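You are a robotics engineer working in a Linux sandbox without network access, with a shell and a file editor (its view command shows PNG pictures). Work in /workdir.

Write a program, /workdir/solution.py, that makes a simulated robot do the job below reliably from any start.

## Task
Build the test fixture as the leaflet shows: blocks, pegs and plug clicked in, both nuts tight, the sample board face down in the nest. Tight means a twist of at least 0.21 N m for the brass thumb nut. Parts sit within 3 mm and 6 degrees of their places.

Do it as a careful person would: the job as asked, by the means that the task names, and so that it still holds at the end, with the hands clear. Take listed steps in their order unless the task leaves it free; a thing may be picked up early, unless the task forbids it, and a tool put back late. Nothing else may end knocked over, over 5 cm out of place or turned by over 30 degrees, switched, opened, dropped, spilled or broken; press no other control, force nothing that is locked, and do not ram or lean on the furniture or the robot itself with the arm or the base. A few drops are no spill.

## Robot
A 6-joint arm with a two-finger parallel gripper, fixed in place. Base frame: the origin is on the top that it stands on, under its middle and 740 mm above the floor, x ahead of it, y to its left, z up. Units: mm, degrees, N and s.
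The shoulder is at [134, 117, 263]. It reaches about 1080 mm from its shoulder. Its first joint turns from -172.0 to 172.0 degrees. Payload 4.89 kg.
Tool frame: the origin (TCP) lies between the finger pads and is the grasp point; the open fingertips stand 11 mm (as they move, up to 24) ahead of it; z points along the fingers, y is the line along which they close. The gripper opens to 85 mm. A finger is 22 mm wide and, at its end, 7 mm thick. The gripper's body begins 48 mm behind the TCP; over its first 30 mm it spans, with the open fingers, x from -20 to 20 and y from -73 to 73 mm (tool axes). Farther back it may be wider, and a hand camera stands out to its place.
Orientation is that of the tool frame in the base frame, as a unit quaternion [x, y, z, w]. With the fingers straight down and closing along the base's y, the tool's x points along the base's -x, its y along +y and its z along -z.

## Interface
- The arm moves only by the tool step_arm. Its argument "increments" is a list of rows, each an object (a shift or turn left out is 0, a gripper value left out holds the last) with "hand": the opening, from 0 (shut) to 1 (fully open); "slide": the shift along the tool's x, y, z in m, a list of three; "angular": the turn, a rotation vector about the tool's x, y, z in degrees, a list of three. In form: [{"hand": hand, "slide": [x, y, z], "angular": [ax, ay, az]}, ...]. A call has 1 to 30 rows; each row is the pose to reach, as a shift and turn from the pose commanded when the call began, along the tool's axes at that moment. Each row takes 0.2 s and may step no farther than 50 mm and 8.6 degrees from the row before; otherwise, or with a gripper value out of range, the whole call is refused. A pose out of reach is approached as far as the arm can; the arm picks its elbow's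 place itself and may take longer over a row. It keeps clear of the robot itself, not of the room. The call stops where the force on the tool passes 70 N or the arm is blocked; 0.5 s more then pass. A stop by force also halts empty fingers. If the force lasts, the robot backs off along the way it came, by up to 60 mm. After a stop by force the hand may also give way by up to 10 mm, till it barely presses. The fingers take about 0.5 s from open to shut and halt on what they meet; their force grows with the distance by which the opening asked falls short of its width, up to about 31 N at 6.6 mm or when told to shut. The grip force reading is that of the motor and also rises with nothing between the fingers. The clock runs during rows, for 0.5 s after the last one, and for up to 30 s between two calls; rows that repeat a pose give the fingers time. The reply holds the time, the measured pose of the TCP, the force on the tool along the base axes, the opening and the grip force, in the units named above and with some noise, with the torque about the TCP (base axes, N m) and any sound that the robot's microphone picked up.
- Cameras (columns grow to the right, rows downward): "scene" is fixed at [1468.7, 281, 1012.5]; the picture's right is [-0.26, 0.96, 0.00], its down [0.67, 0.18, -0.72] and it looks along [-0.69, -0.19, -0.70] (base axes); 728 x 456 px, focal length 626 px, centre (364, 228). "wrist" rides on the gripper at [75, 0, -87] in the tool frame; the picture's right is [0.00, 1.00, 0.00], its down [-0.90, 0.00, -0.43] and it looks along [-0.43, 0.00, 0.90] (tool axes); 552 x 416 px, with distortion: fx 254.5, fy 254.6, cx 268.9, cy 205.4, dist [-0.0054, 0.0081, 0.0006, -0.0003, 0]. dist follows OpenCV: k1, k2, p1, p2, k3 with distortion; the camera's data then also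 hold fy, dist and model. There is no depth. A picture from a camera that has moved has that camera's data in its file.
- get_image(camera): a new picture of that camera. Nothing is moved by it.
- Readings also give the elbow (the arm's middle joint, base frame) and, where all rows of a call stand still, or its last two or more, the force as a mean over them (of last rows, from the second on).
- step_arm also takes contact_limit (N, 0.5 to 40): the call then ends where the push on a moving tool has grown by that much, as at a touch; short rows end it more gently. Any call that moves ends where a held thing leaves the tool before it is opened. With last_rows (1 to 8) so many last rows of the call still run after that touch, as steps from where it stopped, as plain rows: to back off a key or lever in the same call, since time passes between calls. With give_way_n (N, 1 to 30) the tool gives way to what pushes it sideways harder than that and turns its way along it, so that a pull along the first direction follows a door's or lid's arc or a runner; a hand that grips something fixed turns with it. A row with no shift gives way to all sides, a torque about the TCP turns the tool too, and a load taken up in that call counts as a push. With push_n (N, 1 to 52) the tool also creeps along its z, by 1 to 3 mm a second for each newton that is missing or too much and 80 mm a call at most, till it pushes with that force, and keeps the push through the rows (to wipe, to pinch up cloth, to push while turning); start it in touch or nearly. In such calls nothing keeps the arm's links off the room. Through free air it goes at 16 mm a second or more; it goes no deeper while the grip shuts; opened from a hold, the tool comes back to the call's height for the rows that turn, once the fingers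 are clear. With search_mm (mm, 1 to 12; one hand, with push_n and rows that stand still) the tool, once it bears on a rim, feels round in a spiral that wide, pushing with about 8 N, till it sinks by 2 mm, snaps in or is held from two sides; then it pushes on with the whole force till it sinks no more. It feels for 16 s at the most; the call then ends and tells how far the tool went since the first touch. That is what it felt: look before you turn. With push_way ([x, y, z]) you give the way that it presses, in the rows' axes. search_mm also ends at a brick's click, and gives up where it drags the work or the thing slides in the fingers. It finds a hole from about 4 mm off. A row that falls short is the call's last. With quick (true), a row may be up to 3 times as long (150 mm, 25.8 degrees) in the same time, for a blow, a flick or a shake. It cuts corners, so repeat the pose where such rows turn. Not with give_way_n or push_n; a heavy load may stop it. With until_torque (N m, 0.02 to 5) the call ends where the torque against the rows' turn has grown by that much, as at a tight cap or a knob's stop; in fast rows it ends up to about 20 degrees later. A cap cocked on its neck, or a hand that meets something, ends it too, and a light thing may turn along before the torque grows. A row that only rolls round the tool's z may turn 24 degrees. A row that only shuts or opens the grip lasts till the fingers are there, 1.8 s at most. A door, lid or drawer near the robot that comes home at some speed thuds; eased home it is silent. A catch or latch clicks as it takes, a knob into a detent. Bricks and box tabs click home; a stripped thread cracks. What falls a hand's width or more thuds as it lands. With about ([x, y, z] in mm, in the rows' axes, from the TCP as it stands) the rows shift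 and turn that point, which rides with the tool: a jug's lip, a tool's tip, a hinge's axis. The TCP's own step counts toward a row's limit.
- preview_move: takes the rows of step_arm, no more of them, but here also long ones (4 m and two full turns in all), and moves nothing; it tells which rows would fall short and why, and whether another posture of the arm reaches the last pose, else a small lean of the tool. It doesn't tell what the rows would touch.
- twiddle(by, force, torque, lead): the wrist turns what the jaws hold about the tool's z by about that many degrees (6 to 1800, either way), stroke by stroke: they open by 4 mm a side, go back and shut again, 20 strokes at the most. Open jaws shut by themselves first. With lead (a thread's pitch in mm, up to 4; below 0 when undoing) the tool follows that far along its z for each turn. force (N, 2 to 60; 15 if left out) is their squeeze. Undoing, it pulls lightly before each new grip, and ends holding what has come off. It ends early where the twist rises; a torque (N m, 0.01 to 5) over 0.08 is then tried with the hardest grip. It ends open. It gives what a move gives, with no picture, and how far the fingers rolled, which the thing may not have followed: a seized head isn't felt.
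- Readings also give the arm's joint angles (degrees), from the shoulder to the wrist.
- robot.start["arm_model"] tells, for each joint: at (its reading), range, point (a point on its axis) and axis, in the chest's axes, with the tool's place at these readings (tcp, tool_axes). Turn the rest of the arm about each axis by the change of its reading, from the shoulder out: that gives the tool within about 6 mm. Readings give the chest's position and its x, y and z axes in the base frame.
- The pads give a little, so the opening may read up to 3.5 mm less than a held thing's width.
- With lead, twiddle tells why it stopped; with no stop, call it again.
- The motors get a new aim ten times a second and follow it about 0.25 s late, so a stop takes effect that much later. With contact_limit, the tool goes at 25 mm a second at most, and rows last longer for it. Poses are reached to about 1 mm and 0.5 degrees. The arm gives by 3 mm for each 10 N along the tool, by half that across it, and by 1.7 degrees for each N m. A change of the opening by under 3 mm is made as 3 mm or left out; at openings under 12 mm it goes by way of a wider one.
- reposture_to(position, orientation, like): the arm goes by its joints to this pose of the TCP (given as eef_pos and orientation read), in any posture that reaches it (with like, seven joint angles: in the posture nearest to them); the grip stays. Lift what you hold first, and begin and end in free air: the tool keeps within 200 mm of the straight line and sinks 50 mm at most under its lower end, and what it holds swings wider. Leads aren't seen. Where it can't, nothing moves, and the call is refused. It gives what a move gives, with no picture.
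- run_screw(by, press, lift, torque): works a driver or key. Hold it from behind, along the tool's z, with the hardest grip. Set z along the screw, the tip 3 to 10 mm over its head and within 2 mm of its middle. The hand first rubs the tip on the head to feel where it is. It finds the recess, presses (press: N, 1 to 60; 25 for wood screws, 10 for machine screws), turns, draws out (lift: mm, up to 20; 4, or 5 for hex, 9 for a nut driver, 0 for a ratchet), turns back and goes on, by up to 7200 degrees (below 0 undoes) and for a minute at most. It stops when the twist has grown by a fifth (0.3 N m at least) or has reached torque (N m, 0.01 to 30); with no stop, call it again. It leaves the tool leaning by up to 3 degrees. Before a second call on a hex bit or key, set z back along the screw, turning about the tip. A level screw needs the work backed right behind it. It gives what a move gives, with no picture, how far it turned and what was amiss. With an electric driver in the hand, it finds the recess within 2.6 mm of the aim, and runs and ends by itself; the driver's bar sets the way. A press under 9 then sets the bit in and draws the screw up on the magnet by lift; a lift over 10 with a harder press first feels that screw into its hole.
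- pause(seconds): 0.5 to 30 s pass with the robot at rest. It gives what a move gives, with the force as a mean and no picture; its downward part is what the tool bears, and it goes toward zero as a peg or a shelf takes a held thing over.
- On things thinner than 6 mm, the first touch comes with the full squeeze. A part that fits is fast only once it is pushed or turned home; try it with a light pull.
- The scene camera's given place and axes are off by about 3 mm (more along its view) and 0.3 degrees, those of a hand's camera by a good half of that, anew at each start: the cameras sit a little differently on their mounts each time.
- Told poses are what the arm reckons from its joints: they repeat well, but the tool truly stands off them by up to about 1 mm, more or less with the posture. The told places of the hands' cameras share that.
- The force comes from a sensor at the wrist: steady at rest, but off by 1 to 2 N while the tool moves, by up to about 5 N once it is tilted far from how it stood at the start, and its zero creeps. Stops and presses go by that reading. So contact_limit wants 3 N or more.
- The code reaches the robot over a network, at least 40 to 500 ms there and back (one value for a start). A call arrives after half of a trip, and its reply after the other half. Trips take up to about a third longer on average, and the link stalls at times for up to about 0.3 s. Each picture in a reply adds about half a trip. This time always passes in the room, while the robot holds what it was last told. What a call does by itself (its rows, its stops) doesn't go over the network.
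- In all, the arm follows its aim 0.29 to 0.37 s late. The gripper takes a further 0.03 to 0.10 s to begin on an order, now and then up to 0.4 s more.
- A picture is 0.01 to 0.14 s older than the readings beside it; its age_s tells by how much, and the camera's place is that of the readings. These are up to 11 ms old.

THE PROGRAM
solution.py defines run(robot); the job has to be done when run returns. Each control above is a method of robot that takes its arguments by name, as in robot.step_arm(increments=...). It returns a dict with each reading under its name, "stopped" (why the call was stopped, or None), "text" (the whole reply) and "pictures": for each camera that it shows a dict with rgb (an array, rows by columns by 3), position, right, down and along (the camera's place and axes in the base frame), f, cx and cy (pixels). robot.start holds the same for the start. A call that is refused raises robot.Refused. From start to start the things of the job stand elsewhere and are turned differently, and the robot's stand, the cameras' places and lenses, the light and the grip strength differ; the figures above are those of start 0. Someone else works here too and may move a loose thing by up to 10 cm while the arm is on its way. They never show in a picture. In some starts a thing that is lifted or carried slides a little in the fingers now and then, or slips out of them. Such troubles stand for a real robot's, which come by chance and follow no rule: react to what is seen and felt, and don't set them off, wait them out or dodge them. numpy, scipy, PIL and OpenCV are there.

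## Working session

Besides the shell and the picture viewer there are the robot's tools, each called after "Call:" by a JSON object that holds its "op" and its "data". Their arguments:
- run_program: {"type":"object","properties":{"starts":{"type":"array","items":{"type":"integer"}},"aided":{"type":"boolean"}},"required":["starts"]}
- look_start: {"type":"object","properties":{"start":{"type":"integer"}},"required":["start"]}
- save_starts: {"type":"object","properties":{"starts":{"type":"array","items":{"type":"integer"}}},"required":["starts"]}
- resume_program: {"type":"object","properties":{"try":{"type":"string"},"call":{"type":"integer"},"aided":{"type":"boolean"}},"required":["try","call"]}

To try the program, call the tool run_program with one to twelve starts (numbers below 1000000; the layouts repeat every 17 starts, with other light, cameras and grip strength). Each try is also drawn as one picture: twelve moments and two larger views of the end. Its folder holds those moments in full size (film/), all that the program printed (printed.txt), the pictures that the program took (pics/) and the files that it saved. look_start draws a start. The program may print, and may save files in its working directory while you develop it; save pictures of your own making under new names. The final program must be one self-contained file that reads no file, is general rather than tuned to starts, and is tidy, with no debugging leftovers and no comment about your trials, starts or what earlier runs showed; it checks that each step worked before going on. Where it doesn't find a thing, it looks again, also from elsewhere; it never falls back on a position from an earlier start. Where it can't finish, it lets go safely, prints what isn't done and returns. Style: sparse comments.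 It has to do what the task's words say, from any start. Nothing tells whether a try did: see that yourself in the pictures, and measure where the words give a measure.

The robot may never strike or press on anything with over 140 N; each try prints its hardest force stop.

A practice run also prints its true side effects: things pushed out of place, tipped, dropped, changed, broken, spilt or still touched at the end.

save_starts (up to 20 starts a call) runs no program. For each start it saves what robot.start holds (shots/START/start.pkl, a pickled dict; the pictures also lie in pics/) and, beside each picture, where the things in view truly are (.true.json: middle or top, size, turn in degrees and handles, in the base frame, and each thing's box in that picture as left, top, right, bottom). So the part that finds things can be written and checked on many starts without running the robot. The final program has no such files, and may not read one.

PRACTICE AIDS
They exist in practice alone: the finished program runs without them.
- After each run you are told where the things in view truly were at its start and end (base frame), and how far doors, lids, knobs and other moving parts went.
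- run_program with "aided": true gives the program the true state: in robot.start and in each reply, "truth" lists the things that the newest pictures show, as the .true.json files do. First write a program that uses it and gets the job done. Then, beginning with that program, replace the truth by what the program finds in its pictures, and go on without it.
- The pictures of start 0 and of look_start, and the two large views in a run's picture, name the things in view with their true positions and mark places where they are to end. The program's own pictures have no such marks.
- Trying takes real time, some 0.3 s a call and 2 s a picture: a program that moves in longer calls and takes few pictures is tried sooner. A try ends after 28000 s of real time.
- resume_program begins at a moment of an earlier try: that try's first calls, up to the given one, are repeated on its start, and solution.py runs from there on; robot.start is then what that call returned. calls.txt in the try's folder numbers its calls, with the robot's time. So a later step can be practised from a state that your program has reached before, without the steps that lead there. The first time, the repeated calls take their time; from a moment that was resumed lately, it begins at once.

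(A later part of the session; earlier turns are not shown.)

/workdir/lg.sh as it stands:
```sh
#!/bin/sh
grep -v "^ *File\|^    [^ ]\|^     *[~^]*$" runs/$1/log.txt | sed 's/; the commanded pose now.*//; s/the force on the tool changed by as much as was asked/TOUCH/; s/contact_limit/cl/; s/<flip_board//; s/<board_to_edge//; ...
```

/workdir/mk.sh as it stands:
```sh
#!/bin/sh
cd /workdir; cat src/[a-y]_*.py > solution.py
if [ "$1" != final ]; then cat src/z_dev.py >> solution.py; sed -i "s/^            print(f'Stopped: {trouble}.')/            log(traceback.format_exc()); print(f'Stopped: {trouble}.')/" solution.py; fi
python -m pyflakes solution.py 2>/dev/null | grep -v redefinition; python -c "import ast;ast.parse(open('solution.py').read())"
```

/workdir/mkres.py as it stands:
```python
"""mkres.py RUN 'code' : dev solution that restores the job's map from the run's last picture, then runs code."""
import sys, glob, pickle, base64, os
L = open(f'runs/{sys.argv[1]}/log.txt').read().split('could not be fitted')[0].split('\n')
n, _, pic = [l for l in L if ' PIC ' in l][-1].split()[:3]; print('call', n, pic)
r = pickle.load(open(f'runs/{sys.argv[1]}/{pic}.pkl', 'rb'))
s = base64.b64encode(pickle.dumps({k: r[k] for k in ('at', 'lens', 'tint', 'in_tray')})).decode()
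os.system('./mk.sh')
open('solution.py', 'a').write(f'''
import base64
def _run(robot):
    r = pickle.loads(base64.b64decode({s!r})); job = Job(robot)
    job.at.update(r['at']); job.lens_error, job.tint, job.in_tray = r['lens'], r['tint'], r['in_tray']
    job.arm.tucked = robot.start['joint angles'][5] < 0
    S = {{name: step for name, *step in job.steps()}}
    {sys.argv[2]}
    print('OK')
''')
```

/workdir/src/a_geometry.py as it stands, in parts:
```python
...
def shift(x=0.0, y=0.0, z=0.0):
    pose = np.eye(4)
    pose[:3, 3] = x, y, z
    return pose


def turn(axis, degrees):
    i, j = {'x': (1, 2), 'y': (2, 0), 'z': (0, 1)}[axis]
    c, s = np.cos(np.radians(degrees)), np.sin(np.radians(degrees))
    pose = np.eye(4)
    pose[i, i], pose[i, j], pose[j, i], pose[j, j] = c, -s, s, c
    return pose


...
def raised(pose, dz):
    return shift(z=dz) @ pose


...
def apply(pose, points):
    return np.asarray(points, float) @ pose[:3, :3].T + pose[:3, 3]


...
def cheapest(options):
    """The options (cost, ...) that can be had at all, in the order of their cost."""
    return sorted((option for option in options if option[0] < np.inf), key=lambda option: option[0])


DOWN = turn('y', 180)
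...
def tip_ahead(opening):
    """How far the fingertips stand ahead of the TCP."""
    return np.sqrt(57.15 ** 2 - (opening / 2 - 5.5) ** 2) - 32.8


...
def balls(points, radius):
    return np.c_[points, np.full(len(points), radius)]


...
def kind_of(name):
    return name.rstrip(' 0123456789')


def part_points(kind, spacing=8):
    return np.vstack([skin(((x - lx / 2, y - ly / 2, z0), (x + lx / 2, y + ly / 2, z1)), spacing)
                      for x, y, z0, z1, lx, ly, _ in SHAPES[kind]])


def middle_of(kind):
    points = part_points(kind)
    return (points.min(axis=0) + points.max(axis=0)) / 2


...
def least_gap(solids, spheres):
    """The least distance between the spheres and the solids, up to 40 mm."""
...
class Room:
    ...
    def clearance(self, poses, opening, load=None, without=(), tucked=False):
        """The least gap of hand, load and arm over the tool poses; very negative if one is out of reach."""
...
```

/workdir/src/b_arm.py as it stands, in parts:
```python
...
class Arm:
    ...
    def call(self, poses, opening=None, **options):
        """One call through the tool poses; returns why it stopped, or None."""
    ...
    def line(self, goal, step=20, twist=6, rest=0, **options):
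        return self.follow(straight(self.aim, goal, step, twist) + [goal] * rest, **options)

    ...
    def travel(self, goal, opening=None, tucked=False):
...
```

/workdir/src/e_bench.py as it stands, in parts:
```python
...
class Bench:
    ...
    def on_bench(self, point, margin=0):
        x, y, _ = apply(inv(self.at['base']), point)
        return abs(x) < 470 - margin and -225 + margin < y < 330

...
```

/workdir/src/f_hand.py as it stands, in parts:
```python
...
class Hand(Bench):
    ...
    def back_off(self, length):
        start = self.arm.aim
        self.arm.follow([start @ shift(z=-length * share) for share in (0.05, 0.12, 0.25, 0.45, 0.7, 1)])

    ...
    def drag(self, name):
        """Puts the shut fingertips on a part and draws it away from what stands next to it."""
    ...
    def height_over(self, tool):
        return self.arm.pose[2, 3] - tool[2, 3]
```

```bash
cd /workdir && cat src/e_bench.py && cat src/z_dev.py
```

```text
# ---------------------------------------------------------------- keeping track of the bench

class Bench:
    """Looks at the things and keeps the room's model up to date."""

    def __init__(self, robot):
        self.robot, self.room = robot, Room()
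        self.arm, self.at = Arm(robot, self.room), self.room.at
        self.lens_error, self.tint, self.scene_pose = np.zeros(6), None, None
        self.last_seen = {}
        self.in_tray = {name: tray for tray, pockets in POCKETS.items() for name in pockets}

    def snap(self):
        picture = self.robot.get_image(camera='wrist')['pictures']['wrist']
        view = View(picture, self.arm.pose, self.arm.opening)
        if self.tint is None:
            self.tint = tint_of([view.rgb])
        view.correct(self.lens_error)
        view.balance(self.tint)
        return view

    def viewpoint(self, point, distance, headings, tilts=(0, 10, 20, 30, 45)):
        """A free tool pose from which the hand's camera sees the point; headings count from the base's."""
        options = []
        for heading, tilt in product(headings, tilts):
            tool = turn('z', yaw_of(self.at['base']) + heading) @ DOWN @ turn('y', tilt)
            eye = tool @ LENS @ turn('y', 14)
            goal = shift(*(point - apply(eye, (0, 0, distance)))) @ tool
            options.append((10 * abs(tilt) + self.arm.effort(goal), goal))
        options.sort(key=lambda option: option[0])
        return next((goal for _, goal in options if self.room.clearance([goal], 0) > 10), None)

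    def look(self, point, distance, headings=range(0, 360, 45), **options):
        goal = self.viewpoint(point, distance, headings, **options)
        if goal is None:
            raise Trouble('no place to look from')
        self.arm.travel(goal, 0)
        return self.snap()

    def overview(self, x, y=20):
        return self.look(apply(self.at['base'], (x, y, 0)), 440, (90, -90))

    def first_look(self):
        """Finds base and leaflet with the scene camera, then looks closer on the side away from the robot."""
        picture = self.robot.start['pictures']['scene']
        for height in (0, 340, 460, 580):
            if height:
                self.arm.line(raised(self.arm.aim, max(height - self.arm.aim[2, 3], 20)), step=30)
                picture = self.robot.get_image(camera='scene')['pictures']['scene']
            scene = View(picture)
            base, score = match([scene], PATTERNS['base'], np.eye(4), (1800, 1800), range(0, 180, 5), 5.0)
            if score > 0.7:
                break
        if score < 0.4:
            raise Trouble('the base is not in sight')
        base = base @ turn('z', 0 if inv(base)[1, 3] > 0 else 180)
        self.at['base'] = base = fit_flat([scene], OUTLINES['base'], base, reaches=(8, 6, 3, 2))[0]
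        self.at['leaflet'] = leaflet = find_leaflet([scene], base)[0]
        if self.arm.aim[2, 3] < 330:
            self.arm.line(raised(self.arm.aim, 340 - self.arm.aim[2, 3]), step=30)
        for y in range(20, 200, 30):
            goal = self.viewpoint(apply(base, (270 + y, y, 0)), 440, (90, -90))
            if goal is not None and shoulder_gap(leaflet, inverse(goal)[:1]) > 8:
                break
        view = self.overview(270 + y, y)
        seen, quality = fit_flat([view], OUTLINES['base'], base, reaches=(10, 6, 3, 2))
        if quality > 0.6:
            self.at['base'], scene.pose = seen, seen @ inv(base) @ scene.pose
        self.at['leaflet'], self.scene_pose = find_leaflet([scene, view], self.at['base'])[0], scene.pose
        self.find_things([view], ('spring tray', 'plate'))
        return view

    def measure_base(self, far):
        """Measures the base and the hand camera's mounting; returns views of the whole bench."""
        for x in (0, 60, -60):
            views = [far, self.overview(x)]
            self.at['base'], score = find_base(views[1:], self.at['base'], (120, 120))
            middle = apply(self.at['base'], (0, 0, BASE_TOP))
            close = []
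            for heading in (90, 0, 180, -90):
                if len(close) < 3 and self.viewpoint(middle, 230, (heading,), (-10, 0)) is not None:
                    close.append(self.look(middle, 230, (heading,), tilts=(-10, 0)))
            views.append(self.overview(-270))
            self.tint = tint_of([view.rgb for view in views])
            for view in views:
                view.balance(self.tint)
            self.at['base'], self.lens_error, quality = calibrate(views + close, self.at['base'])
            if score > 0.7 and quality > 0.7:
                return views
        raise Trouble('the base could not be measured')

    def find_things(self, views, names):
        """Notes where trays, plate and board are; returns the names of those that the views do not show."""
        missing = []
        for name in names:
            others = [other for other in ('base', 'spring tray', 'block tray') if other != name]
            period = 360 if name in ('plate', 'board') else 180
            pose, score = match(views, PATTERNS[name], self.at['base'], (1200, 700), range(0, period, 5), 3.0,
                                self.room.off(others))
            if score > LEAST_SCORE[name]:
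                pose = raised(pose, TRAY_TOP + 2) if name == 'board' else pose
                pose = fit_flat(views, OUTLINES[name], pose)[0]
                if name in POCKETS:
                    pose = max((pose, pose @ turn('z', 180)), key=lambda way: self.filling(name, way, views))
                self.move_to(name, pose)
            else:
                missing.append(name)
        return missing

    def find_kit(self, views):
        missing = self.find_things(views, ('spring tray', 'block tray', 'plate', 'board'))
        for row in (20, -90, 110):
            if missing:
                missing = self.find_things(self.survey(row), missing)
        if missing:
            raise Trouble(f'the {missing[0]} is not in sight')

    def filling(self, tray, pose, views):
        """How well the colours on a tray agree with the parts that should be in it."""
        return sum(np.prod(view.share(CORES[kind_of(name)][0], apply(pose @ shift(*POCKETS[tray][name]), core(name))))
                   for name, holder in self.in_tray.items() if holder == tray for view in views)

    def move_to(self, name, pose):
        self.at[name] = pose
        if name == 'board' and 'rest' not in self.at:
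            self.at['rest'] = raised(pose, -pose[2, 3])
        for part, tray in self.in_tray.items():
            if tray == name:
                self.at[part] = pose @ shift(*POCKETS[tray][part])

    def survey(self, row=20):
        """Views of the whole bench."""
        here, views = apply(inv(self.at['base']), self.arm.aim[:3, 3])[0], []
        for x in sorted((-270, 0, 290), key=lambda x: abs(x - here)):
            with suppress(Trouble):
                views.append(self.overview(x, row))
        return views

    def see_leaflet(self):
        scene = View(self.robot.get_image(camera='scene')['pictures']['scene'])
        scene.pose = self.scene_pose
        pose, quality = find_leaflet([scene], self.at['base'])
        if quality > 0.55 and apart(pose, self.at['leaflet']) > 12:
            self.at['leaflet'] = pose

    def confirm(self, name, view):
        """Corrects a part's pose from a close view; False if it is not where it was."""
        thing = self.in_tray.get(name, name)
        if thing in OUTLINES:
            pose, quality = fit_flat([view], self.outline_of(thing), self.at[thing], reaches=(8, 4, 2, 2))
            if quality > 0.5 and apart(pose, self.at[thing]) < 20:
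                self.move_to(thing, pose)
            elif thing != name:
                return False
        self.prepare([view], name)
        (pose,), _, (quality,) = climb([view], kind_of(name), self.at[name][None], np.array((2, 2, 0, 0, 0, 2)))
        if quality > 0.8 and (thing == 'spring tray' or apart(pose, self.at[name]) > 3.5):
            self.move_to(thing, pose if thing == name else shift(*(pose - self.at[name])[:2, 3]) @ self.at[thing])
        return quality > 0.8

    def prepare(self, views, name):
        """Tells the views what else is in them; a spring must not be hidden with the base's posts."""
        shown = (name, 'base') if kind_of(name) == 'spring' else (name,)
        for view in views:
            view.expect({other: pose for other, pose in self.at.items() if other not in shown})

    def outline_of(self, name):
        return OUTLINES['back' if name == 'board' and self.at[name][2, 2] < 0 else name]

    def look_round(self, point, distance):
        """Slanting views of a point from up to three sides."""
        views = {}
        for tilts, heading in product(((-25,), (-10, 0), (10, 20)), (90, -30, -150, -90, 30, 150)):
            if len(views) < 3 and heading not in views:
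                try:
                    views[heading] = self.look(point, distance, (heading,), tilts=tilts)
                except Bump:
                    self.arm.line(raised(self.arm.aim, 100))
                    break
                except Trouble:
                    continue
        return list(views.values())

    def spots(self, name, views, around, size):
        """The points at which a part may be, best first."""
        if name not in OUTLINES:
            points = likely_spots(views, kind_of(name), around, size, self.room.solids())
        else:
            patterns = [PATTERNS[name]]
            if name == 'board':
                patterns += [board_pattern(up, z) for up in (True, False) for z in (6, 36, 76)]
            else:
                patterns += [[(colour, z + dz, *rest) for colour, z, *rest in patterns[0]] for dz in (35, 70)]
            found = [match(views, pattern, shift(*around[:2]), (2 * size, 2 * size), range(0, 360, 10), 3.0)
                     for pattern in patterns]
            heights = [pattern[0][1] for pattern in patterns]
            points = [apply(pose, (*middle_of(name)[:2], z)) for (pose, score), z
                      in sorted(zip(found, heights), key=lambda entry: -entry[0][1]) if score > 0.25]
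        return list(islice(filter(self.on_bench, points), 4))

    def on_bench(self, point, margin=0):
        x, y, _ = apply(inv(self.at['base']), point)
        return abs(x) < 470 - margin and -225 + margin < y < 330

    def holder_moved(self, name):
        """Looks for the tray that a part should be in; True if it now stands elsewhere."""
        before = self.at[name]
        if name in self.in_tray:
            self.find_things(self.survey(), [self.in_tray[name]])
        return apart(before, self.at[name]) > 4

    def forget(self, name):
        """Takes a part off the map, so that it is looked for anew."""
        self.in_tray.pop(name, None)
        self.last_seen[name] = apply(self.at.pop(name), middle_of(kind_of(name)))

    def locate(self, name, goal):
        """Looks for a part that has fallen or been moved: round the point where it last was, then everywhere."""
        last, near = self.last_seen[name], 300 if name == 'plate' else 180
        for size, row, least in ((130, None, 1.4), (600, 20, 1.4), (200, None, 1.2), (600, -90, 1.2), (600, 110, 1.2)):
            around = last if row is None else self.at['base'][:3, 3]
            views = self.look_round(around, near + size - 110) if row is None else self.survey(row)
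            if row is not None:
                self.find_things(views, POCKETS)
            self.prepare(views, name)
            for point in self.spots(name, views, around, size):
                close = views if size < 150 and norm((point - last)[:2]) < 30 else self.look_round(point, near)
                if len(close) > 1 and self.identify(name, close, point, goal, least):
                    return
        raise Stuck(f'the {name} cannot be found')

    def identify(self, name, views, point, goal, least):
        """Notes how a part lies near the point, if it is there."""
        kind = kind_of(name)
        self.prepare(views, name)
        pockets = {tray: self.at[tray] @ shift(*POCKETS[tray][name]) for tray in POCKETS if name in POCKETS[tray]}
        seats = [seat for seat in (*pockets.values(), goal) if seat is not None and norm(seat[:2, 3] - point[:2]) < 25]
        pose, quality = pose_near(views, kind, point, self.room.floors(point), seats)
        gap = distances(apply(pose, part_points(kind, 4)), *self.room.solids()).min()
        if quality < least or not -10 < gap < 6:
            return False
        self.at[name] = pose
        if name in OUTLINES:
            pose, quality = fit_flat(views, self.outline_of(name), pose)
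            self.at[name] = pose if quality > 0.5 else self.at[name]
        if name == 'plate':
            x, quality = fit(views, lambda x: posed(pose @ nudge(x), OUTLINES[name]), np.zeros(6), (8, 4, 2, 2))
            if quality > 0.5 and max(slant(way, np.eye(4)) for way in (pose, pose @ nudge(x))) > 1.5:
                self.at[name] = pose @ nudge(x)
        for tray, seat in pockets.items():
            if self.sits(name, seat):
                self.at[name], self.in_tray[name] = seat, tray
        return True

    def sits(self, name, place):
        kind, pose = kind_of(name), self.at[name]
        period = {'spring': 1, 'nut': 1, 'peg': 90, 'plate': 360, 'board': 360}.get(kind, 180)
        return (norm(apply(pose, middle_of(kind)) - apply(place, middle_of(kind))) < 3 and slant(pose, place) < 6
                and abs(wrap(yaw_of(pose) - yaw_of(place), period)) < 6)


# ======================= development hooks
import pickle, sys, inspect, traceback, time as _time
np.set_printoptions(suppress=True, precision=2, linewidth=200)
_TRUE = {'red': 'red probe block', 'yellow': 'yellow probe block', 'blue': 'blue probe block', 'coupler': 'coil coupler', 'plate': 'nest plate',
         'board': 'sample board', 'spring': 'green spring', 'peg': 'white guide peg', 'nut': 'brass thumb nut', 'plug': 'plug', 'leaflet': 'leaflet'}
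_log = open('log.txt', 'w')
def log(*a):
    print(*a, file=_log); _log.flush()
def _where():
    return '<'.join(f.function for f in inspect.stack()[2:9] if f.function not in ('run', '_run', 'wrapped', 'build', 'call', 'follow', 'line', 'attempt', '_new_fetch', '_new_carry', '_new_plan', '_move_fetch', '_new_tighten', '<module>', '<listcomp>', '_run_code', '_run_module_as_main', 'run_path', '_run_module_code'))
class _Spy:
    truth = []
    def __init__(self, robot):
        self.robot, self.start, self.Refused, self.n, self.job = robot, robot.start, robot.Refused, 0, None
        self.k = 0
    def step_arm(self, **k):
        r = self.robot.step_arm(**k); self.k += 1
        extra = '; '.join(l for l in r['text'].split('\n') if not l.startswith(('chest', 'elbow', 'joint', 'eef', 'orient', 'wrist_f', 'torque', 'opening', 'grip_f', 'time', 'mean f')))
        log('%d t%.0f' % (self.k, r['time']), _where()[:48], len(k['increments']), {a: b for a, b in k.items() if a != 'increments'} or '', r['eef_pos'], 'F', r['wrist_force'], 'tq', r['torque'], 'o', r['opening'], 'g', r['grip_force'], extra)
        return r
    def reposture_to(self, **k):
        r = self.robot.reposture_to(**k); self.k += 1; log(self.k, 'reposture', r['joint angles'], r['opening'], r['stopped']); return r
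    def pause(self, **k):
        self.k += 1
        return self.robot.pause(**k)
    def get_image(self, camera):
        r = self.robot.get_image(camera=camera); self.n += 1; self.k += 1
        j = self.job; w = _where()
        name = '%03d_%s_%s' % (self.n, w.split('<')[1 if '<' in w else 0], (j.held or '').replace(' ', ''))
        d = dict(r); d.update(tool=j.arm.pose, opening=j.arm.opening, at=dict(j.at), held=j.held, in_hand=getattr(j, 'in_hand', None), lens=j.lens_error, tint=j.tint, in_tray=dict(j.in_tray))
        pickle.dump(d, open(name + '.pkl', 'wb')); cv2.imwrite(name + '.png', r['pictures'][camera]['rgb'][..., ::-1])
        s = ''; _Spy.truth = r.get('truth', []) + _Spy.truth[:40] * (w.count('look_round') > 0)
        if j.held and 'truth' in r and camera == 'wrist':
            kind = kind_of(j.held); P = j.arm.pose @ j.in_hand
            pts = part_points(kind); mid = apply(P, (pts.min(0) + pts.max(0)) / 2)
            T = [t for t in r['truth'] if _TRUE[kind] in t['name']]
            if T:
                t = min(T, key=lambda t: norm(t['centre'] - mid))
                s = 'HELD %s off(tool) %s tilt %s/%.0f yaw %s/%.0f' % (j.held, j.arm.pose[:3, :3].T @ (t['centre'] - mid), t['tilt'], np.degrees(np.arccos(np.clip(P[2, 2], -1, 1))), t['yaw'], yaw_of(P))
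        log('%d PIC' % self.k, name, s)
        return r
_run = run
_init = Bench.__init__
def _new_init(self, robot):
    robot.job = self; self.held = None; _init(self, robot)
Bench.__init__ = _new_init
_fit = fit
def fit(*a, **k):
    x, q = _fit(*a, **k); log('      fit', _where()[:50], x, '%.2f' % q); return x, q
_match = match
def match(*a, **k):
    p, q = _match(*a, **k); log('      match', _where()[:50], p[:2, 3], '%.0f %.2f' % (yaw_of(p), q)); return p, q
_climb = climb
def climb(views, kind, poses, *a):
    r = _climb(views, kind, poses, *a)
    if len(views) == 1: log('      climb', _where()[:40], kind, 'q%.2f' % r[2][0], between(poses[0], r[0][0]).round(1))
    return r
_near = pose_near
def pose_near(views, kind, point, *a):
    t0 = _time.time(); P, q = _near(views, kind, point, *a); m = apply(P, middle_of(kind))
    T = [t for t in _Spy.truth if _TRUE[kind] in t['name']]; t = min(T, key=lambda t: norm(t['centre'] - m)) if T else None
    log('POSE', kind, len(views), 'q%.2f' % q, m.round(), 'tilt %.0f' % slant(P, np.eye(4)), t and 'err %s true tilt %s' % ((m - t['centre']).round(1), t['tilt']), '%.0fs' % (_time.time() - t0))
    return P, q
_plan = Hand.plan
def _new_plan(self, name, grips, goals):
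    t0 = _time.time(); g, goal, tk = _plan(self, name, grips, goals); dn = lambda p: np.degrees(np.arccos(np.clip(-(p @ g.tool)[2, 2], -1, 1)))
    log('      plan', name, len(grips), 'w%.0f cost %.1f lean %.0f->%.0f' % (g.width, g.cost, dn(self.at[name]), dn(goal)), 'goal tilt %.0f' % slant(goal, np.eye(4)), 'tucked' * tk, '%.1fs' % (_time.time() - t0))
    return g, goal, tk
Hand.plan = _new_plan
DROP = 0.0
_fetch = Hand.fetch
def _new_fetch(self, name, grips, goals):
    goal = _fetch(self, name, grips, goals)
    if not hasattr(self, 'rng'): self.rng = np.random.default_rng(int(abs(self.robot.start['pictures'].get('scene', {'position': (1, 2, 3)})['position'][0] * 1000))); self.dropped = set()
    if name not in self.dropped and self.rng.random() < (DROP.get(kind_of(name), 0) if isinstance(DROP, dict) else DROP):
        self.dropped.add(name); log('FORCED DROP', name)
        self.arm.line(raised(self.arm.aim, -self.rng.uniform(15, 35)) @ nudge([*self.rng.uniform(-3, 3, 2), 0, *self.rng.uniform(-7, 7, 3)]), rest=1)
        self.arm.set_opening(self.arm.opening + 5); raise Lost('forced')
    return goal
Hand.fetch = _new_fetch
MOVE = 0.0
_fetch2 = Hand.fetch
def _move_fetch(self, name, grips, goals):
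    if not hasattr(self, 'rng2'): self.rng2 = np.random.default_rng(int(abs(self.robot.start['pictures'].get('scene', {'position': (1, 2, 3)})['position'][1] * 1000))); self.moved = set()
    thing = self.in_tray.get(name, name)
    if name not in self.moved and self.rng2.random() < MOVE * (3 if thing in ('plate', 'board') else 1) and thing in OUTLINES and self.at[thing][2, 3] < 25:
        self.moved.add(name); a, d = self.rng2.uniform(0, 360), self.rng2.uniform(15, 100); P = self.at[thing]
        new = shift(*P[:3, 3]) @ turn('z', a) @ shift(d) @ turn('z', self.rng2.uniform(-20, 20) - a) @ rotation(P)
        if least_gap(self.room.solids(('table', 'rest', thing, *self.in_tray)), balls(apply(new, part_points(thing)), 0)) > 3:
            log('FORCED MOVE', thing, name, '%.0f' % d); self.move_to(thing, new)
    return _fetch2(self, name, grips, goals)
Hand.fetch = _move_fetch
_tighten = Job.tighten
def _new_tighten(self, *a):
    _tighten(self, *a); log('FORCED nothing: turned %.0f twist %.2f' % (self.turned, self.arm.torque[2]))
Job.tighten = _new_tighten
_carry = Hand.carry
FALL = {}
def _new_carry(self, *a):
    if not hasattr(self, 'rng3'): self.rng3 = np.random.default_rng(int(abs(self.robot.start['pictures'].get('scene', {'position': (1, 2, 3)})['position'][2] * 1000))); self.fallen = []
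    if self.fallen.count(self.held) < (2 if self.held == 'plate' else 1) and self.rng3.random() < FALL.get(kind_of(self.held), 0):
        self.fallen.append(self.held)
        way = self.arm.route(raised(a[0] @ inv(self.in_hand), a[1]), self.arm.opening)
        if way:
            share = self.rng3.uniform(0.3, 1.0); log('FORCED FALL', self.held, '%.2f' % share)
            self.arm.follow(way[:max(1, int(share * len(way)))]); self.arm.set_opening(self.arm.opening + 5); raise Lost('forced')
    r = _carry(self, *a)
    if 'truth' in self.robot.start: self.snap()
    return r
Hand.carry = _new_carry
_tinit = Trouble.__init__
def _new_tinit(self, *a):
    log('TROUBLE', type(self).__name__, a, _where()); _tinit(self, *a)
Trouble.__init__ = _new_tinit
def run(robot):
    try:
        _run(_Spy(robot))
    except Exception:
        print(traceback.format_exc().split('\n')[-2]); log(traceback.format_exc())
```

```bash
cd /workdir && for r in 046_start114 048_start120 049_start114; do echo "=== $r"; awk '/def drag/,/def height_over|^# -----/' runs/$r/solution.py | head -32; done; ./lg.sh 046_start114 170 | grep -i "drag\|POSE" | head -50
```

```text
=== 046_start114
    def drag(self, name):
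        """Puts the shut fingertips on a part and draws it away from what stands next to it."""
        place, solids = self.at[name], self.room.solids(('table', name))
        points = apply(place, part_points(kind_of(name)))
        middle = apply(place, (-16, 0, 0) if name == 'board' else middle_of(kind_of(name)))
        middle[2] = points[norm(points[:, :2] - middle[:2], axis=1) < 10, 2].max()
        options = []
        for angle in range(0, 360, 20):
            move = apply(turn('z', angle), (50, 0, 0))
            gaps = [least_gap(solids, balls(points + share * move, 0)) for share in np.linspace(0, 1, 6)]
            if min(gaps) > gaps[0] - 2 and self.on_bench(middle + move, 70):
                options.append((-sum(gaps), move))
        for (_, move), tilt, yaw in product(cheapest(options)[:4], (0, 15, -15), range(0, 360, 30)):
            tool = shift(*middle) @ turn('z', yaw) @ DOWN @ turn('y', tilt) @ shift(z=-tip_ahead(0) - abs(tilt) / 5)
            way = [shift(*share * move) @ tool for share in np.linspace(0, 1, 20)]
            if self.room.clearance([raised(tool, 50), *way[::3]], 0, without=(name, 'table')) > 0.5:
                self.arm.travel(raised(tool, 50), 0)
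                self.arm.line(raised(tool, 10), step=10, contact_limit=4)
                self.arm.line(raised(tool, -6), step=2, contact_limit=4)
                self.arm.call([raised(pose, (self.arm.aim - tool)[2, 3]) for pose in way], push_n=7)
                self.at[name] = shift(*move) @ place
                return self.back_off(60)
        return None


# ---------------------------------------------------------------- the job
=== 048_start120
    def drag(self, name):
        """Puts the shut fingertips on a part and draws it away from what stands next to it."""
        place, solids = self.at[name], self.room.solids(('table', name))
        points = apply(place, part_points(kind_of(name)))
        middle = apply(place, (-16, 0, 0) if name == 'board' else middle_of(kind_of(name)))
        middle[2] = points[norm(points[:, :2] - middle[:2], axis=1) < 10, 2].max()
        options = []
        for angle, length in product(range(0, 360, 15), (40, 80, 120)):
            move = apply(turn('z', angle), (length, 0, 0))
            gaps = [least_gap(solids, balls(points + share * move, 0)) for share in np.linspace(0, 1, 13)]
            if min(gaps) > min(gaps[0], 3) - 2 and self.on_bench(middle + move, 70):
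                options.append((length / 20 - gaps[-1], move))
        for (_, move), tilt, yaw in product(cheapest(options)[:4], (0, 15, -15), range(0, 360, 30)):
            tool = shift(*middle) @ turn('z', yaw) @ DOWN @ turn('y', tilt) @ shift(z=-tip_ahead(0) - abs(tilt) / 5)
            way = [shift(*share * move) @ tool for share in np.linspace(0, 1, 30)]
            if self.room.clearance([raised(tool, 50), *way[::3]], 0, without=(name, 'table')) > 0.5:
                self.arm.travel(raised(tool, 50), 0)
                self.arm.line(raised(tool, 10), step=10, contact_limit=4)
                self.arm.line(raised(tool, -6), step=2, contact_limit=4)
                self.arm.call([self.arm.aim] * 5, push_n=9)
                self.arm.call([raised(pose, (self.arm.aim - tool)[2, 3]) for pose in way], push_n=9)
                self.at[name] = shift(*move) @ place
                return self.back_off(60)
        return None


# ---------------------------------------------------------------- the job
=== 049_start114
    def drag(self, name):
        """Puts the shut fingertips on a part and draws it away from what stands next to it."""
        place, solids = self.at[name], self.room.solids(('table', name))
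        points = apply(place, part_points(kind_of(name)))
        middle = apply(place, (-16, 0, 0) if name == 'board' else middle_of(kind_of(name)))
        middle[2] = points[norm(points[:, :2] - middle[:2], axis=1) < 10, 2].max()
        options = []
        for angle, length in product(range(0, 360, 15), (40, 80, 120)):
            move = apply(turn('z', angle), (length, 0, 0))
            gaps = [least_gap(solids, balls(points + share * move, 0)) for share in np.linspace(0, 1, 13)]
            if min(gaps) > min(gaps[0], 3) - 2 and self.on_bench(middle + move, 70):
                options.append((length / 20 - gaps[-1], move))
        for (_, move), tilt, yaw in product(cheapest(options)[:4], (0, 15, -15), range(0, 360, 30)):
            tool = shift(*middle) @ turn('z', yaw) @ DOWN @ turn('y', tilt) @ shift(z=-tip_ahead(0) - abs(tilt) / 5)
            way = [raised(tool, 50), tool, *straight(tool, shift(*move) @ tool, 10, 5)]
            if self.room.clearance(way, 0, without=(name, 'table')) > 0.5:
                self.arm.travel(way[0], 0)
                self.arm.line(raised(tool, 10), step=10, contact_limit=4)
                self.arm.line(raised(tool, -6), step=2, contact_limit=4)
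                self.arm.call([self.arm.aim] * 5, push_n=6)
                self.arm.line(shift(*move) @ self.arm.aim, step=1.5, contact_limit=15)
                self.at[name] = shift(*move / 2) @ place
                self.back_off(60)
                break


# ---------------------------------------------------------------- the job
POSE board 3 q1.81 [365. -65.   5.] tilt 0 err [-0.1 -0.3 -3.8] true tilt 5 12s
9 t303 order<travel<drag<make_room 28  [359.0,-79.6,78.4] F [-0.3,0.6,1.0] tq [-0.12,-0.04,0.0] o 0.0 g 30.2 
10 t304 order<travel<drag<make_room 2  [358.9,-79.5,78.3] F [-0.2,0.6,0.9] tq [-0.11,-0.02,0.01] o 0.0 g 29.9 
11 t307 order<drag<make_room 4 {'cl': 4} [359.0,-78.9,38.0] F [0.0,0.7,0.4] tq [-0.12,-0.01,0.01] o 0.0 g 29.3 
12 t309 order<drag<make_room 8 {'cl': 4} [358.8,-78.9,31.7] F [0.2,0.0,1.2] tq [-0.06,0.0,0.02] o 0.0 g 29.4 stopped in row 6: TOUCH
13 t313 order<drag<make_room 20 {'push_n': 7} [333.5,-123.1,27.5] F [0.2,1.4,0.0] tq [-0.21,0.05,0.0] o 0.0 g 30.6 
14 t315 order<back_off<drag<make_room 6  [333.4,-123.3,88.0] F [-0.5,0.5,-0.2] tq [-0.1,-0.06,-0.01] o 0.0 g 30.5 
POSE board 3 q1.88 [351. -70.   5.] tilt 0 err [-0.3 -0.1  0.2] true tilt 0 10s
31 t382 order<travel<drag<make_room 28  [350.0,-84.1,80.0] F [0.1,1.0,0.8] tq [-0.16,-0.01,0.05] o 0.0 g 29.8 
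32 t383 order<travel<drag<make_room 1  [350.0,-84.0,80.1] F [0.2,0.8,0.6] tq [-0.14,0.0,0.04] o 0.0 g 30.5 
33 t385 order<drag<make_room 5 {'cl': 4} [350.1,-84.2,40.4] F [0.0,1.1,0.3] tq [-0.17,-0.02,0.04] o 0.0 g 30.6 
34 t387 order<drag<make_room 8 {'cl': 4} [350.2,-84.1,31.2] F [-0.5,0.6,1.4] tq [-0.11,-0.13,0.03] o 0.0 g 29.3 stopped in row 7: TOUCH
35 t392 order<drag<make_room 20 {'push_n': 7} [339.8,-133.0,30.8] F [-0.4,2.6,4.7] tq [-0.13,-0.12,0.04] o 0.0 g 28.7 
36 t394 order<back_off<drag<make_room 6  [355.3,-133.1,87.7] F [-0.6,0.6,0.4] tq [-0.12,-0.1,0.01] o 0.0 g 30.1 
POSE board 3 q1.94 [ 340. -104.    5.] tilt 0 err [-0.1 -0.1  0.2] true tilt 0 10s
45 t437 order<travel<drag<make_room 28  [338.6,-118.3,78.7] F [-0.1,1.2,0.8] tq [-0.19,-0.05,0.04] o 0.0 g 30.1 
46 t438 order<travel<drag<make_room 1  [338.7,-118.4,78.7] F [-0.1,1.5,0.8] tq [-0.22,-0.05,0.06] o 0.0 g 30.1 
47 t440 order<drag<make_room 4 {'cl': 4} [339.1,-118.3,39.1] F [-0.1,0.8,0.4] tq [-0.13,-0.03,0.02] o 0.0 g 29.6 
48 t442 order<drag<make_room 9 {'cl': 4} [338.9,-118.2,31.0] F [-0.6,0.4,1.2] tq [-0.08,-0.13,0.0] o 0.0 g 30.2 stopped in row 7: TOUCH
49 t447 order<drag<make_room 20 {'push_n': 7} [313.3,-160.6,31.0] F [0.9,2.4,6.5] tq [-0.03,-0.09,0.02] o 0.0 g 29.0 
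50 t449 order<back_off<drag<make_room 6  [328.0,-161.0,87.4] F [-0.2,0.6,-0.2] tq [-0.1,-0.03,0.0] o 0.0 g 30.5 
POSE board 3 q1.99 [ 314. -147.    5.] tilt 0 err [0.1 0.2 0.2] true tilt 0 9s
```

```bash
cd /workdir && cat ed.py && python - <<'E'
s=open('src/f_hand.py').read()
i=s.index('    def drag(self, name):'); j=s.index('    def height_over')
new='''    def drag(self, name):
        """Puts the shut fingertips on a part and draws it away from what stands next to it."""
        place, solids = self.at[name], self.room.solids(('table', name))
        points = apply(place, part_points(kind_of(name)))
        middle = apply(place, (-16, 0, 0) if name == 'board' else middle_of(kind_of(name)))
        middle[2] = points[norm(points[:, :2] - middle[:2], axis=1) < 10, 2].max()
        options = []
        for angle in range(0, 360, 20):
            move = apply(turn('z', angle), (50, 0, 0))
            gaps = [least_gap(solids, balls(points + share * move, 0)) for share in np.linspace(0, 1, 6)]
            if min(gaps) > gaps[0] - 2 and self.on_bench(middle + move, 70):
                options.append((-sum(gaps), move))
        for (_, move), tilt, yaw in product(cheapest(options)[:4], (0, 15, -15), range(0, 360, 30)):
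            tool = shift(*middle) @ turn('z', yaw) @ DOWN @ turn('y', tilt) @ shift(z=-tip_ahead(0) - abs(tilt) / 5)
            way = [shift(*share * move) @ tool for share in np.linspace(0, 1, 20)]
            slid_off = [raised(pose, points[:, 2].min() - middle[2] + 1) for pose in way[4::3]]
            if self.room.clearance([raised(tool, 50), *way[::3], *slid_off], 0, without=(name, 'table')) > 0.5:
                self.arm.travel(raised(tool, 50), 0)
                self.arm.line(raised(tool, 10), step=10, contact_limit=4)
                self.arm.line(raised(tool, -6), step=2, contact_limit=4)
                self.arm.call([raised(pose, self.height_over(tool)) for pose in way], push_n=7)
                self.at[name] = shift(*move / 2) @ place
                self.back_off(60)
                break

'''
open('src/f_hand.py','w').write(s[:i]+new+s[j:])
E
python mkres.py 043_start114 "job.at.pop('board',0); job.last_seen['board']=np.array([365,-65,10.]); job.attempt('board')"
```

```text
def sub(p,a,b,n=1):
    p='/workdir/src/'+p
    s=open(p).read(); assert a in s,(p,a); open(p,'w').write(s.replace(a,b) if n==0 else s.replace(a,b,n))
def cut(p,a,b,new):
    p='/workdir/src/'+p
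    s=open(p).read(); i=s.index(a); j=s.index(b,i) if b else len(s); open(p,'w').write(s[:i]+new+s[j:])
call 65 020_look_
```

Call:
{"op": "resume_program", "data": {"try": "043_start114", "call": 65, "aided": true}}

```text
start 114: the program ran to its end; ended at 543 s after 80 calls; force stops 0; side effects: none; picture: runs/051_start114/film.png
truly, at the start (base frame, mm): nest plate middle [651.0, 398.0, 16.0], turned 50.0 degrees; green spring middle [711.0, 247.0, 19.0], turned 27.0 degrees; green spring middle [746.0, 265.0, 19.0], turned 27.0 degrees; green spring middle [782.0, 283.0, 19.0], turned 27.0 degrees; green spring middle [818.0, 301.0, 19.0], turned 27.0 degrees; sample board middle [271.0, -79.0, 19.0], turned -61.0 degrees; red probe block middle [393.0, -177.0, 23.0], turned 64.0 degrees; yellow probe block middle [427.0, -109.0, 23.0], turned 64.0 degrees; blue probe block middle [359.0, -245.0, 23.0], turned 64.0 degrees; coil coupler middle [376.0, -211.0, 19.0], turned 64.0 degrees; brass thumb nut middle [882.0, 277.0, 21.0], turned 27.0 degrees; brass thumb nut middle [860.0, 322.0, 21.0], turned 27.0 degrees; white guide peg middle [733.0, 202.0, 18.0], turned 27.0 degrees; white guide peg middle [769.0, 220.0, 18.0], turned 27.0 degrees; white guide peg middle [805.0, 238.0, 18.0], turned 27.0 degrees; white guide peg middle [840.0, 256.0, 18.0], turned 27.0 degrees
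truly, at the end (base frame, mm): nest plate middle [651.0, 398.0, 16.0], turned 50.0 degrees; green spring middle [711.0, 247.0, 19.0], turned 27.0 degrees; green spring middle [746.0, 265.0, 19.0], turned 27.0 degrees; green spring middle [782.0, 283.0, 19.0], turned 27.0 degrees; green spring middle [818.0, 301.0, 19.0], turned 27.0 degrees; sample board middle [552.0, -12.0, 5.0], turned 164.0 degrees; red probe block middle [393.0, -177.0, 23.0], turned 64.0 degrees; yellow probe block middle [427.0, -109.0, 23.0], turned 64.0 degrees; blue probe block middle [359.0, -245.0, 23.0], turned 64.0 degrees; coil coupler middle [376.0, -211.0, 19.0], turned 64.0 degrees; brass thumb nut middle [882.0, 277.0, 21.0], turned 27.0 degrees; brass thumb nut middle [860.0, 322.0, 21.0], turned 27.0 degrees; white guide peg middle [733.0, 202.0, 18.0], turned 27.0 degrees; white guide peg middle [769.0, 220.0, 18.0], turned 27.0 degrees; white guide peg middle [805.0, 238.0, 18.0], turned 27.0 degrees; white guide peg middle [840.0, 256.0, 18.0], turned 27.0 degrees
OK
```

```bash
cd /workdir && ./lg.sh 051_start114 170 | grep -i "push_n\|POSE\|TROUBLE" | head -30; python mkres.py 043_start120 "job.at.pop('board',0); job.done=[n for n in S if n!='board']; job.last_seen['board']=np.array([317,-739,10.]); job.attempt('board', *S['board'])"
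```

```text
TROUBLE Trouble ('no place to look from',) look<look_round<locate
TROUBLE Trouble ('no place to look from',) look<look_round<locate
TROUBLE Trouble ('no place to look from',) look<look_round<locate
POSE board 3 q1.80 [365. -65.   5.] tilt 0 err [-0.2 -0.5 -3.8] true tilt 5 11s
TROUBLE Cramped ('no room to take the board',) plan<fetch
TROUBLE Cramped ('no room to take the board',) plan<fetch<regrasp
TROUBLE Cramped ('no room to take the board',) plan<fetch<regrasp
TROUBLE Cramped ('no room to take the board',) regrasp
13 t313 order<drag<make_room 20 {'push_n': 7} [333.8,-123.2,27.1] F [-0.1,0.6,0.2] tq [-0.1,0.0,0.0] o 0.0 g 30.6 
TROUBLE Trouble ('no place to look from',) look<look_round<locate
TROUBLE Trouble ('no place to look from',) look<look_round<locate
TROUBLE Trouble ('no place to look from',) look<look_round<locate
POSE board 3 q1.80 [350. -70.   5.] tilt 0 err [-0.3 -0.6 -1.8] true tilt 3 11s
TROUBLE Cramped ('no room to take the board',) plan<fetch
TROUBLE Cramped ('no room to take the board',) plan<fetch<regrasp
TROUBLE Cramped ('no room to take the board',) plan<fetch<regrasp
TROUBLE Cramped ('no room to take the board',) regrasp
26 t368 order<drag<make_room 20 {'push_n': 7} [339.3,-131.8,31.0] F [-0.5,3.3,9.3] tq [-0.01,-0.19,0.02] o 0.0 g 28.3 
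TROUBLE Trouble ('no place to look from',) look<look_round<locate
TROUBLE Trouble ('no place to look from',) look<look_round<locate
TROUBLE Trouble ('no place to look from',) look<look_round<locate
POSE board 3 q1.97 [ 341. -104.    5.] tilt 0 err [-0.1  0.5  0.2] true tilt 0 11s
TROUBLE Cramped ('no room to take the board',) plan<fetch
TROUBLE Cramped ('no room to take the board',) plan<fetch<regrasp
TROUBLE Cramped ('no room to take the board',) plan<fetch<regrasp
TROUBLE Cramped ('no room to take the board',) regrasp
40 t424 order<drag<make_room 20 {'push_n': 7} [313.5,-161.3,30.8] F [-1.0,3.8,10.2] tq [-0.12,-0.1,0.0] o 0.0 g 29.0 
TROUBLE Trouble ('no place to look from',) look<look_round<locate
TROUBLE Trouble ('no place to look from',) look<look_round<locate
TROUBLE Trouble ('no place to look from',) look<look_round<locate
call 532 099_look_
```

Call:
{"op": "resume_program", "data": {"try": "043_start120", "call": 532, "aided": true}}

```text
start 120: the program ran to its end; ended at 1577 s after 49 calls; force stops 0; side effects: none; picture: runs/052_start120/film.png
truly, at the start (base frame, mm): nest plate middle [286.0, -156.0, 16.0], turned 87.0 degrees; green spring middle [441.0, -330.0, 19.0], turned 92.0 degrees; green spring middle [440.0, -290.0, 19.0], turned 92.0 degrees; green spring middle [439.0, -250.0, 19.0], turned 92.0 degrees; green spring middle [438.0, -210.0, 19.0], turned 92.0 degrees; sample board middle [262.0, -733.0, 19.0], turned 4.0 degrees; red probe block middle [390.0, -760.0, 23.0], turned 113.0 degrees; yellow probe block middle [360.0, -690.0, 23.0], turned 113.0 degrees; blue probe block middle [420.0, -830.0, 23.0], turned 113.0 degrees; coil coupler middle [405.0, -795.0, 19.0], turned 113.0 degrees;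 brass thumb nut middle [486.0, -161.0, 21.0], turned 92.0 degrees; brass thumb nut middle [436.0, -163.0, 21.0], turned 92.0 degrees; white guide peg middle [491.0, -328.0, 18.0], turned 92.0 degrees; white guide peg middle [490.0, -288.0, 18.0], turned 92.0 degrees; white guide peg middle [489.0, -248.0, 18.0], turned 92.0 degrees; white guide peg middle [488.0, -208.0, 18.0], turned 92.0 degrees
truly, at the end (base frame, mm): nest plate middle [320.0, -480.0, 72.0], turned 90.0 degrees; green spring middle [370.0, -560.0, 45.0], turned 90.0 degrees; sample board middle [321.0, -481.0, 71.0], turned 180.0 degrees; brass thumb nut middle [370.0, -560.0, 73.0], turned 6.0 degrees; brass thumb nut middle [270.0, -400.0, 73.0], turned 65.0 degrees; white guide peg middle [285.0, -510.0, 71.0], turned 90.0 degrees; white guide peg middle [356.0, -510.0, 71.0], turned -90.0 degrees; white guide peg middle [302.0, -450.0, 71.0], turned -180.0 degrees; white guide peg middle [356.0, -450.0, 71.0], turned 0.0 degrees; coding plug middle [320.0, -356.0, 47.0], turned 90.0 degrees; leaflet middle [86.0, -538.0, 133.0], turned 97.0 degrees; sample rest middle [258.0, -733.0, 7.0], turned 97.0 degrees; spring holder middle [464.0, -244.0, 7.0], turned 92.0 degrees; probe block holder middle [391.0, -760.0, 7.0], turned 113.0 degrees
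OK
```

```bash
cd /workdir && tail -3 runs/043_start103/solution.py && ./mk.sh && tail -3 runs/043_start103/solution.py | grep "^FALL\|^DROP\|^MOVE" >> solution.py; tail -3 solution.py
```

```text
    except Exception:
        print(traceback.format_exc().split('\n')[-2]); log(traceback.format_exc())
FALL = {'peg': 0.2, 'spring': 0.2, 'nut': 0.25, 'red': .2, 'yellow': .2, 'blue': .2, 'coupler': .2, 'plug': .25, 'board': 0.2}
    except Exception:
        print(traceback.format_exc().split('\n')[-2]); log(traceback.format_exc())
FALL = {'peg': 0.2, 'spring': 0.2, 'nut': 0.25, 'red': .2, 'yellow': .2, 'blue': .2, 'coupler': .2, 'plug': .25, 'board': 0.2}
```

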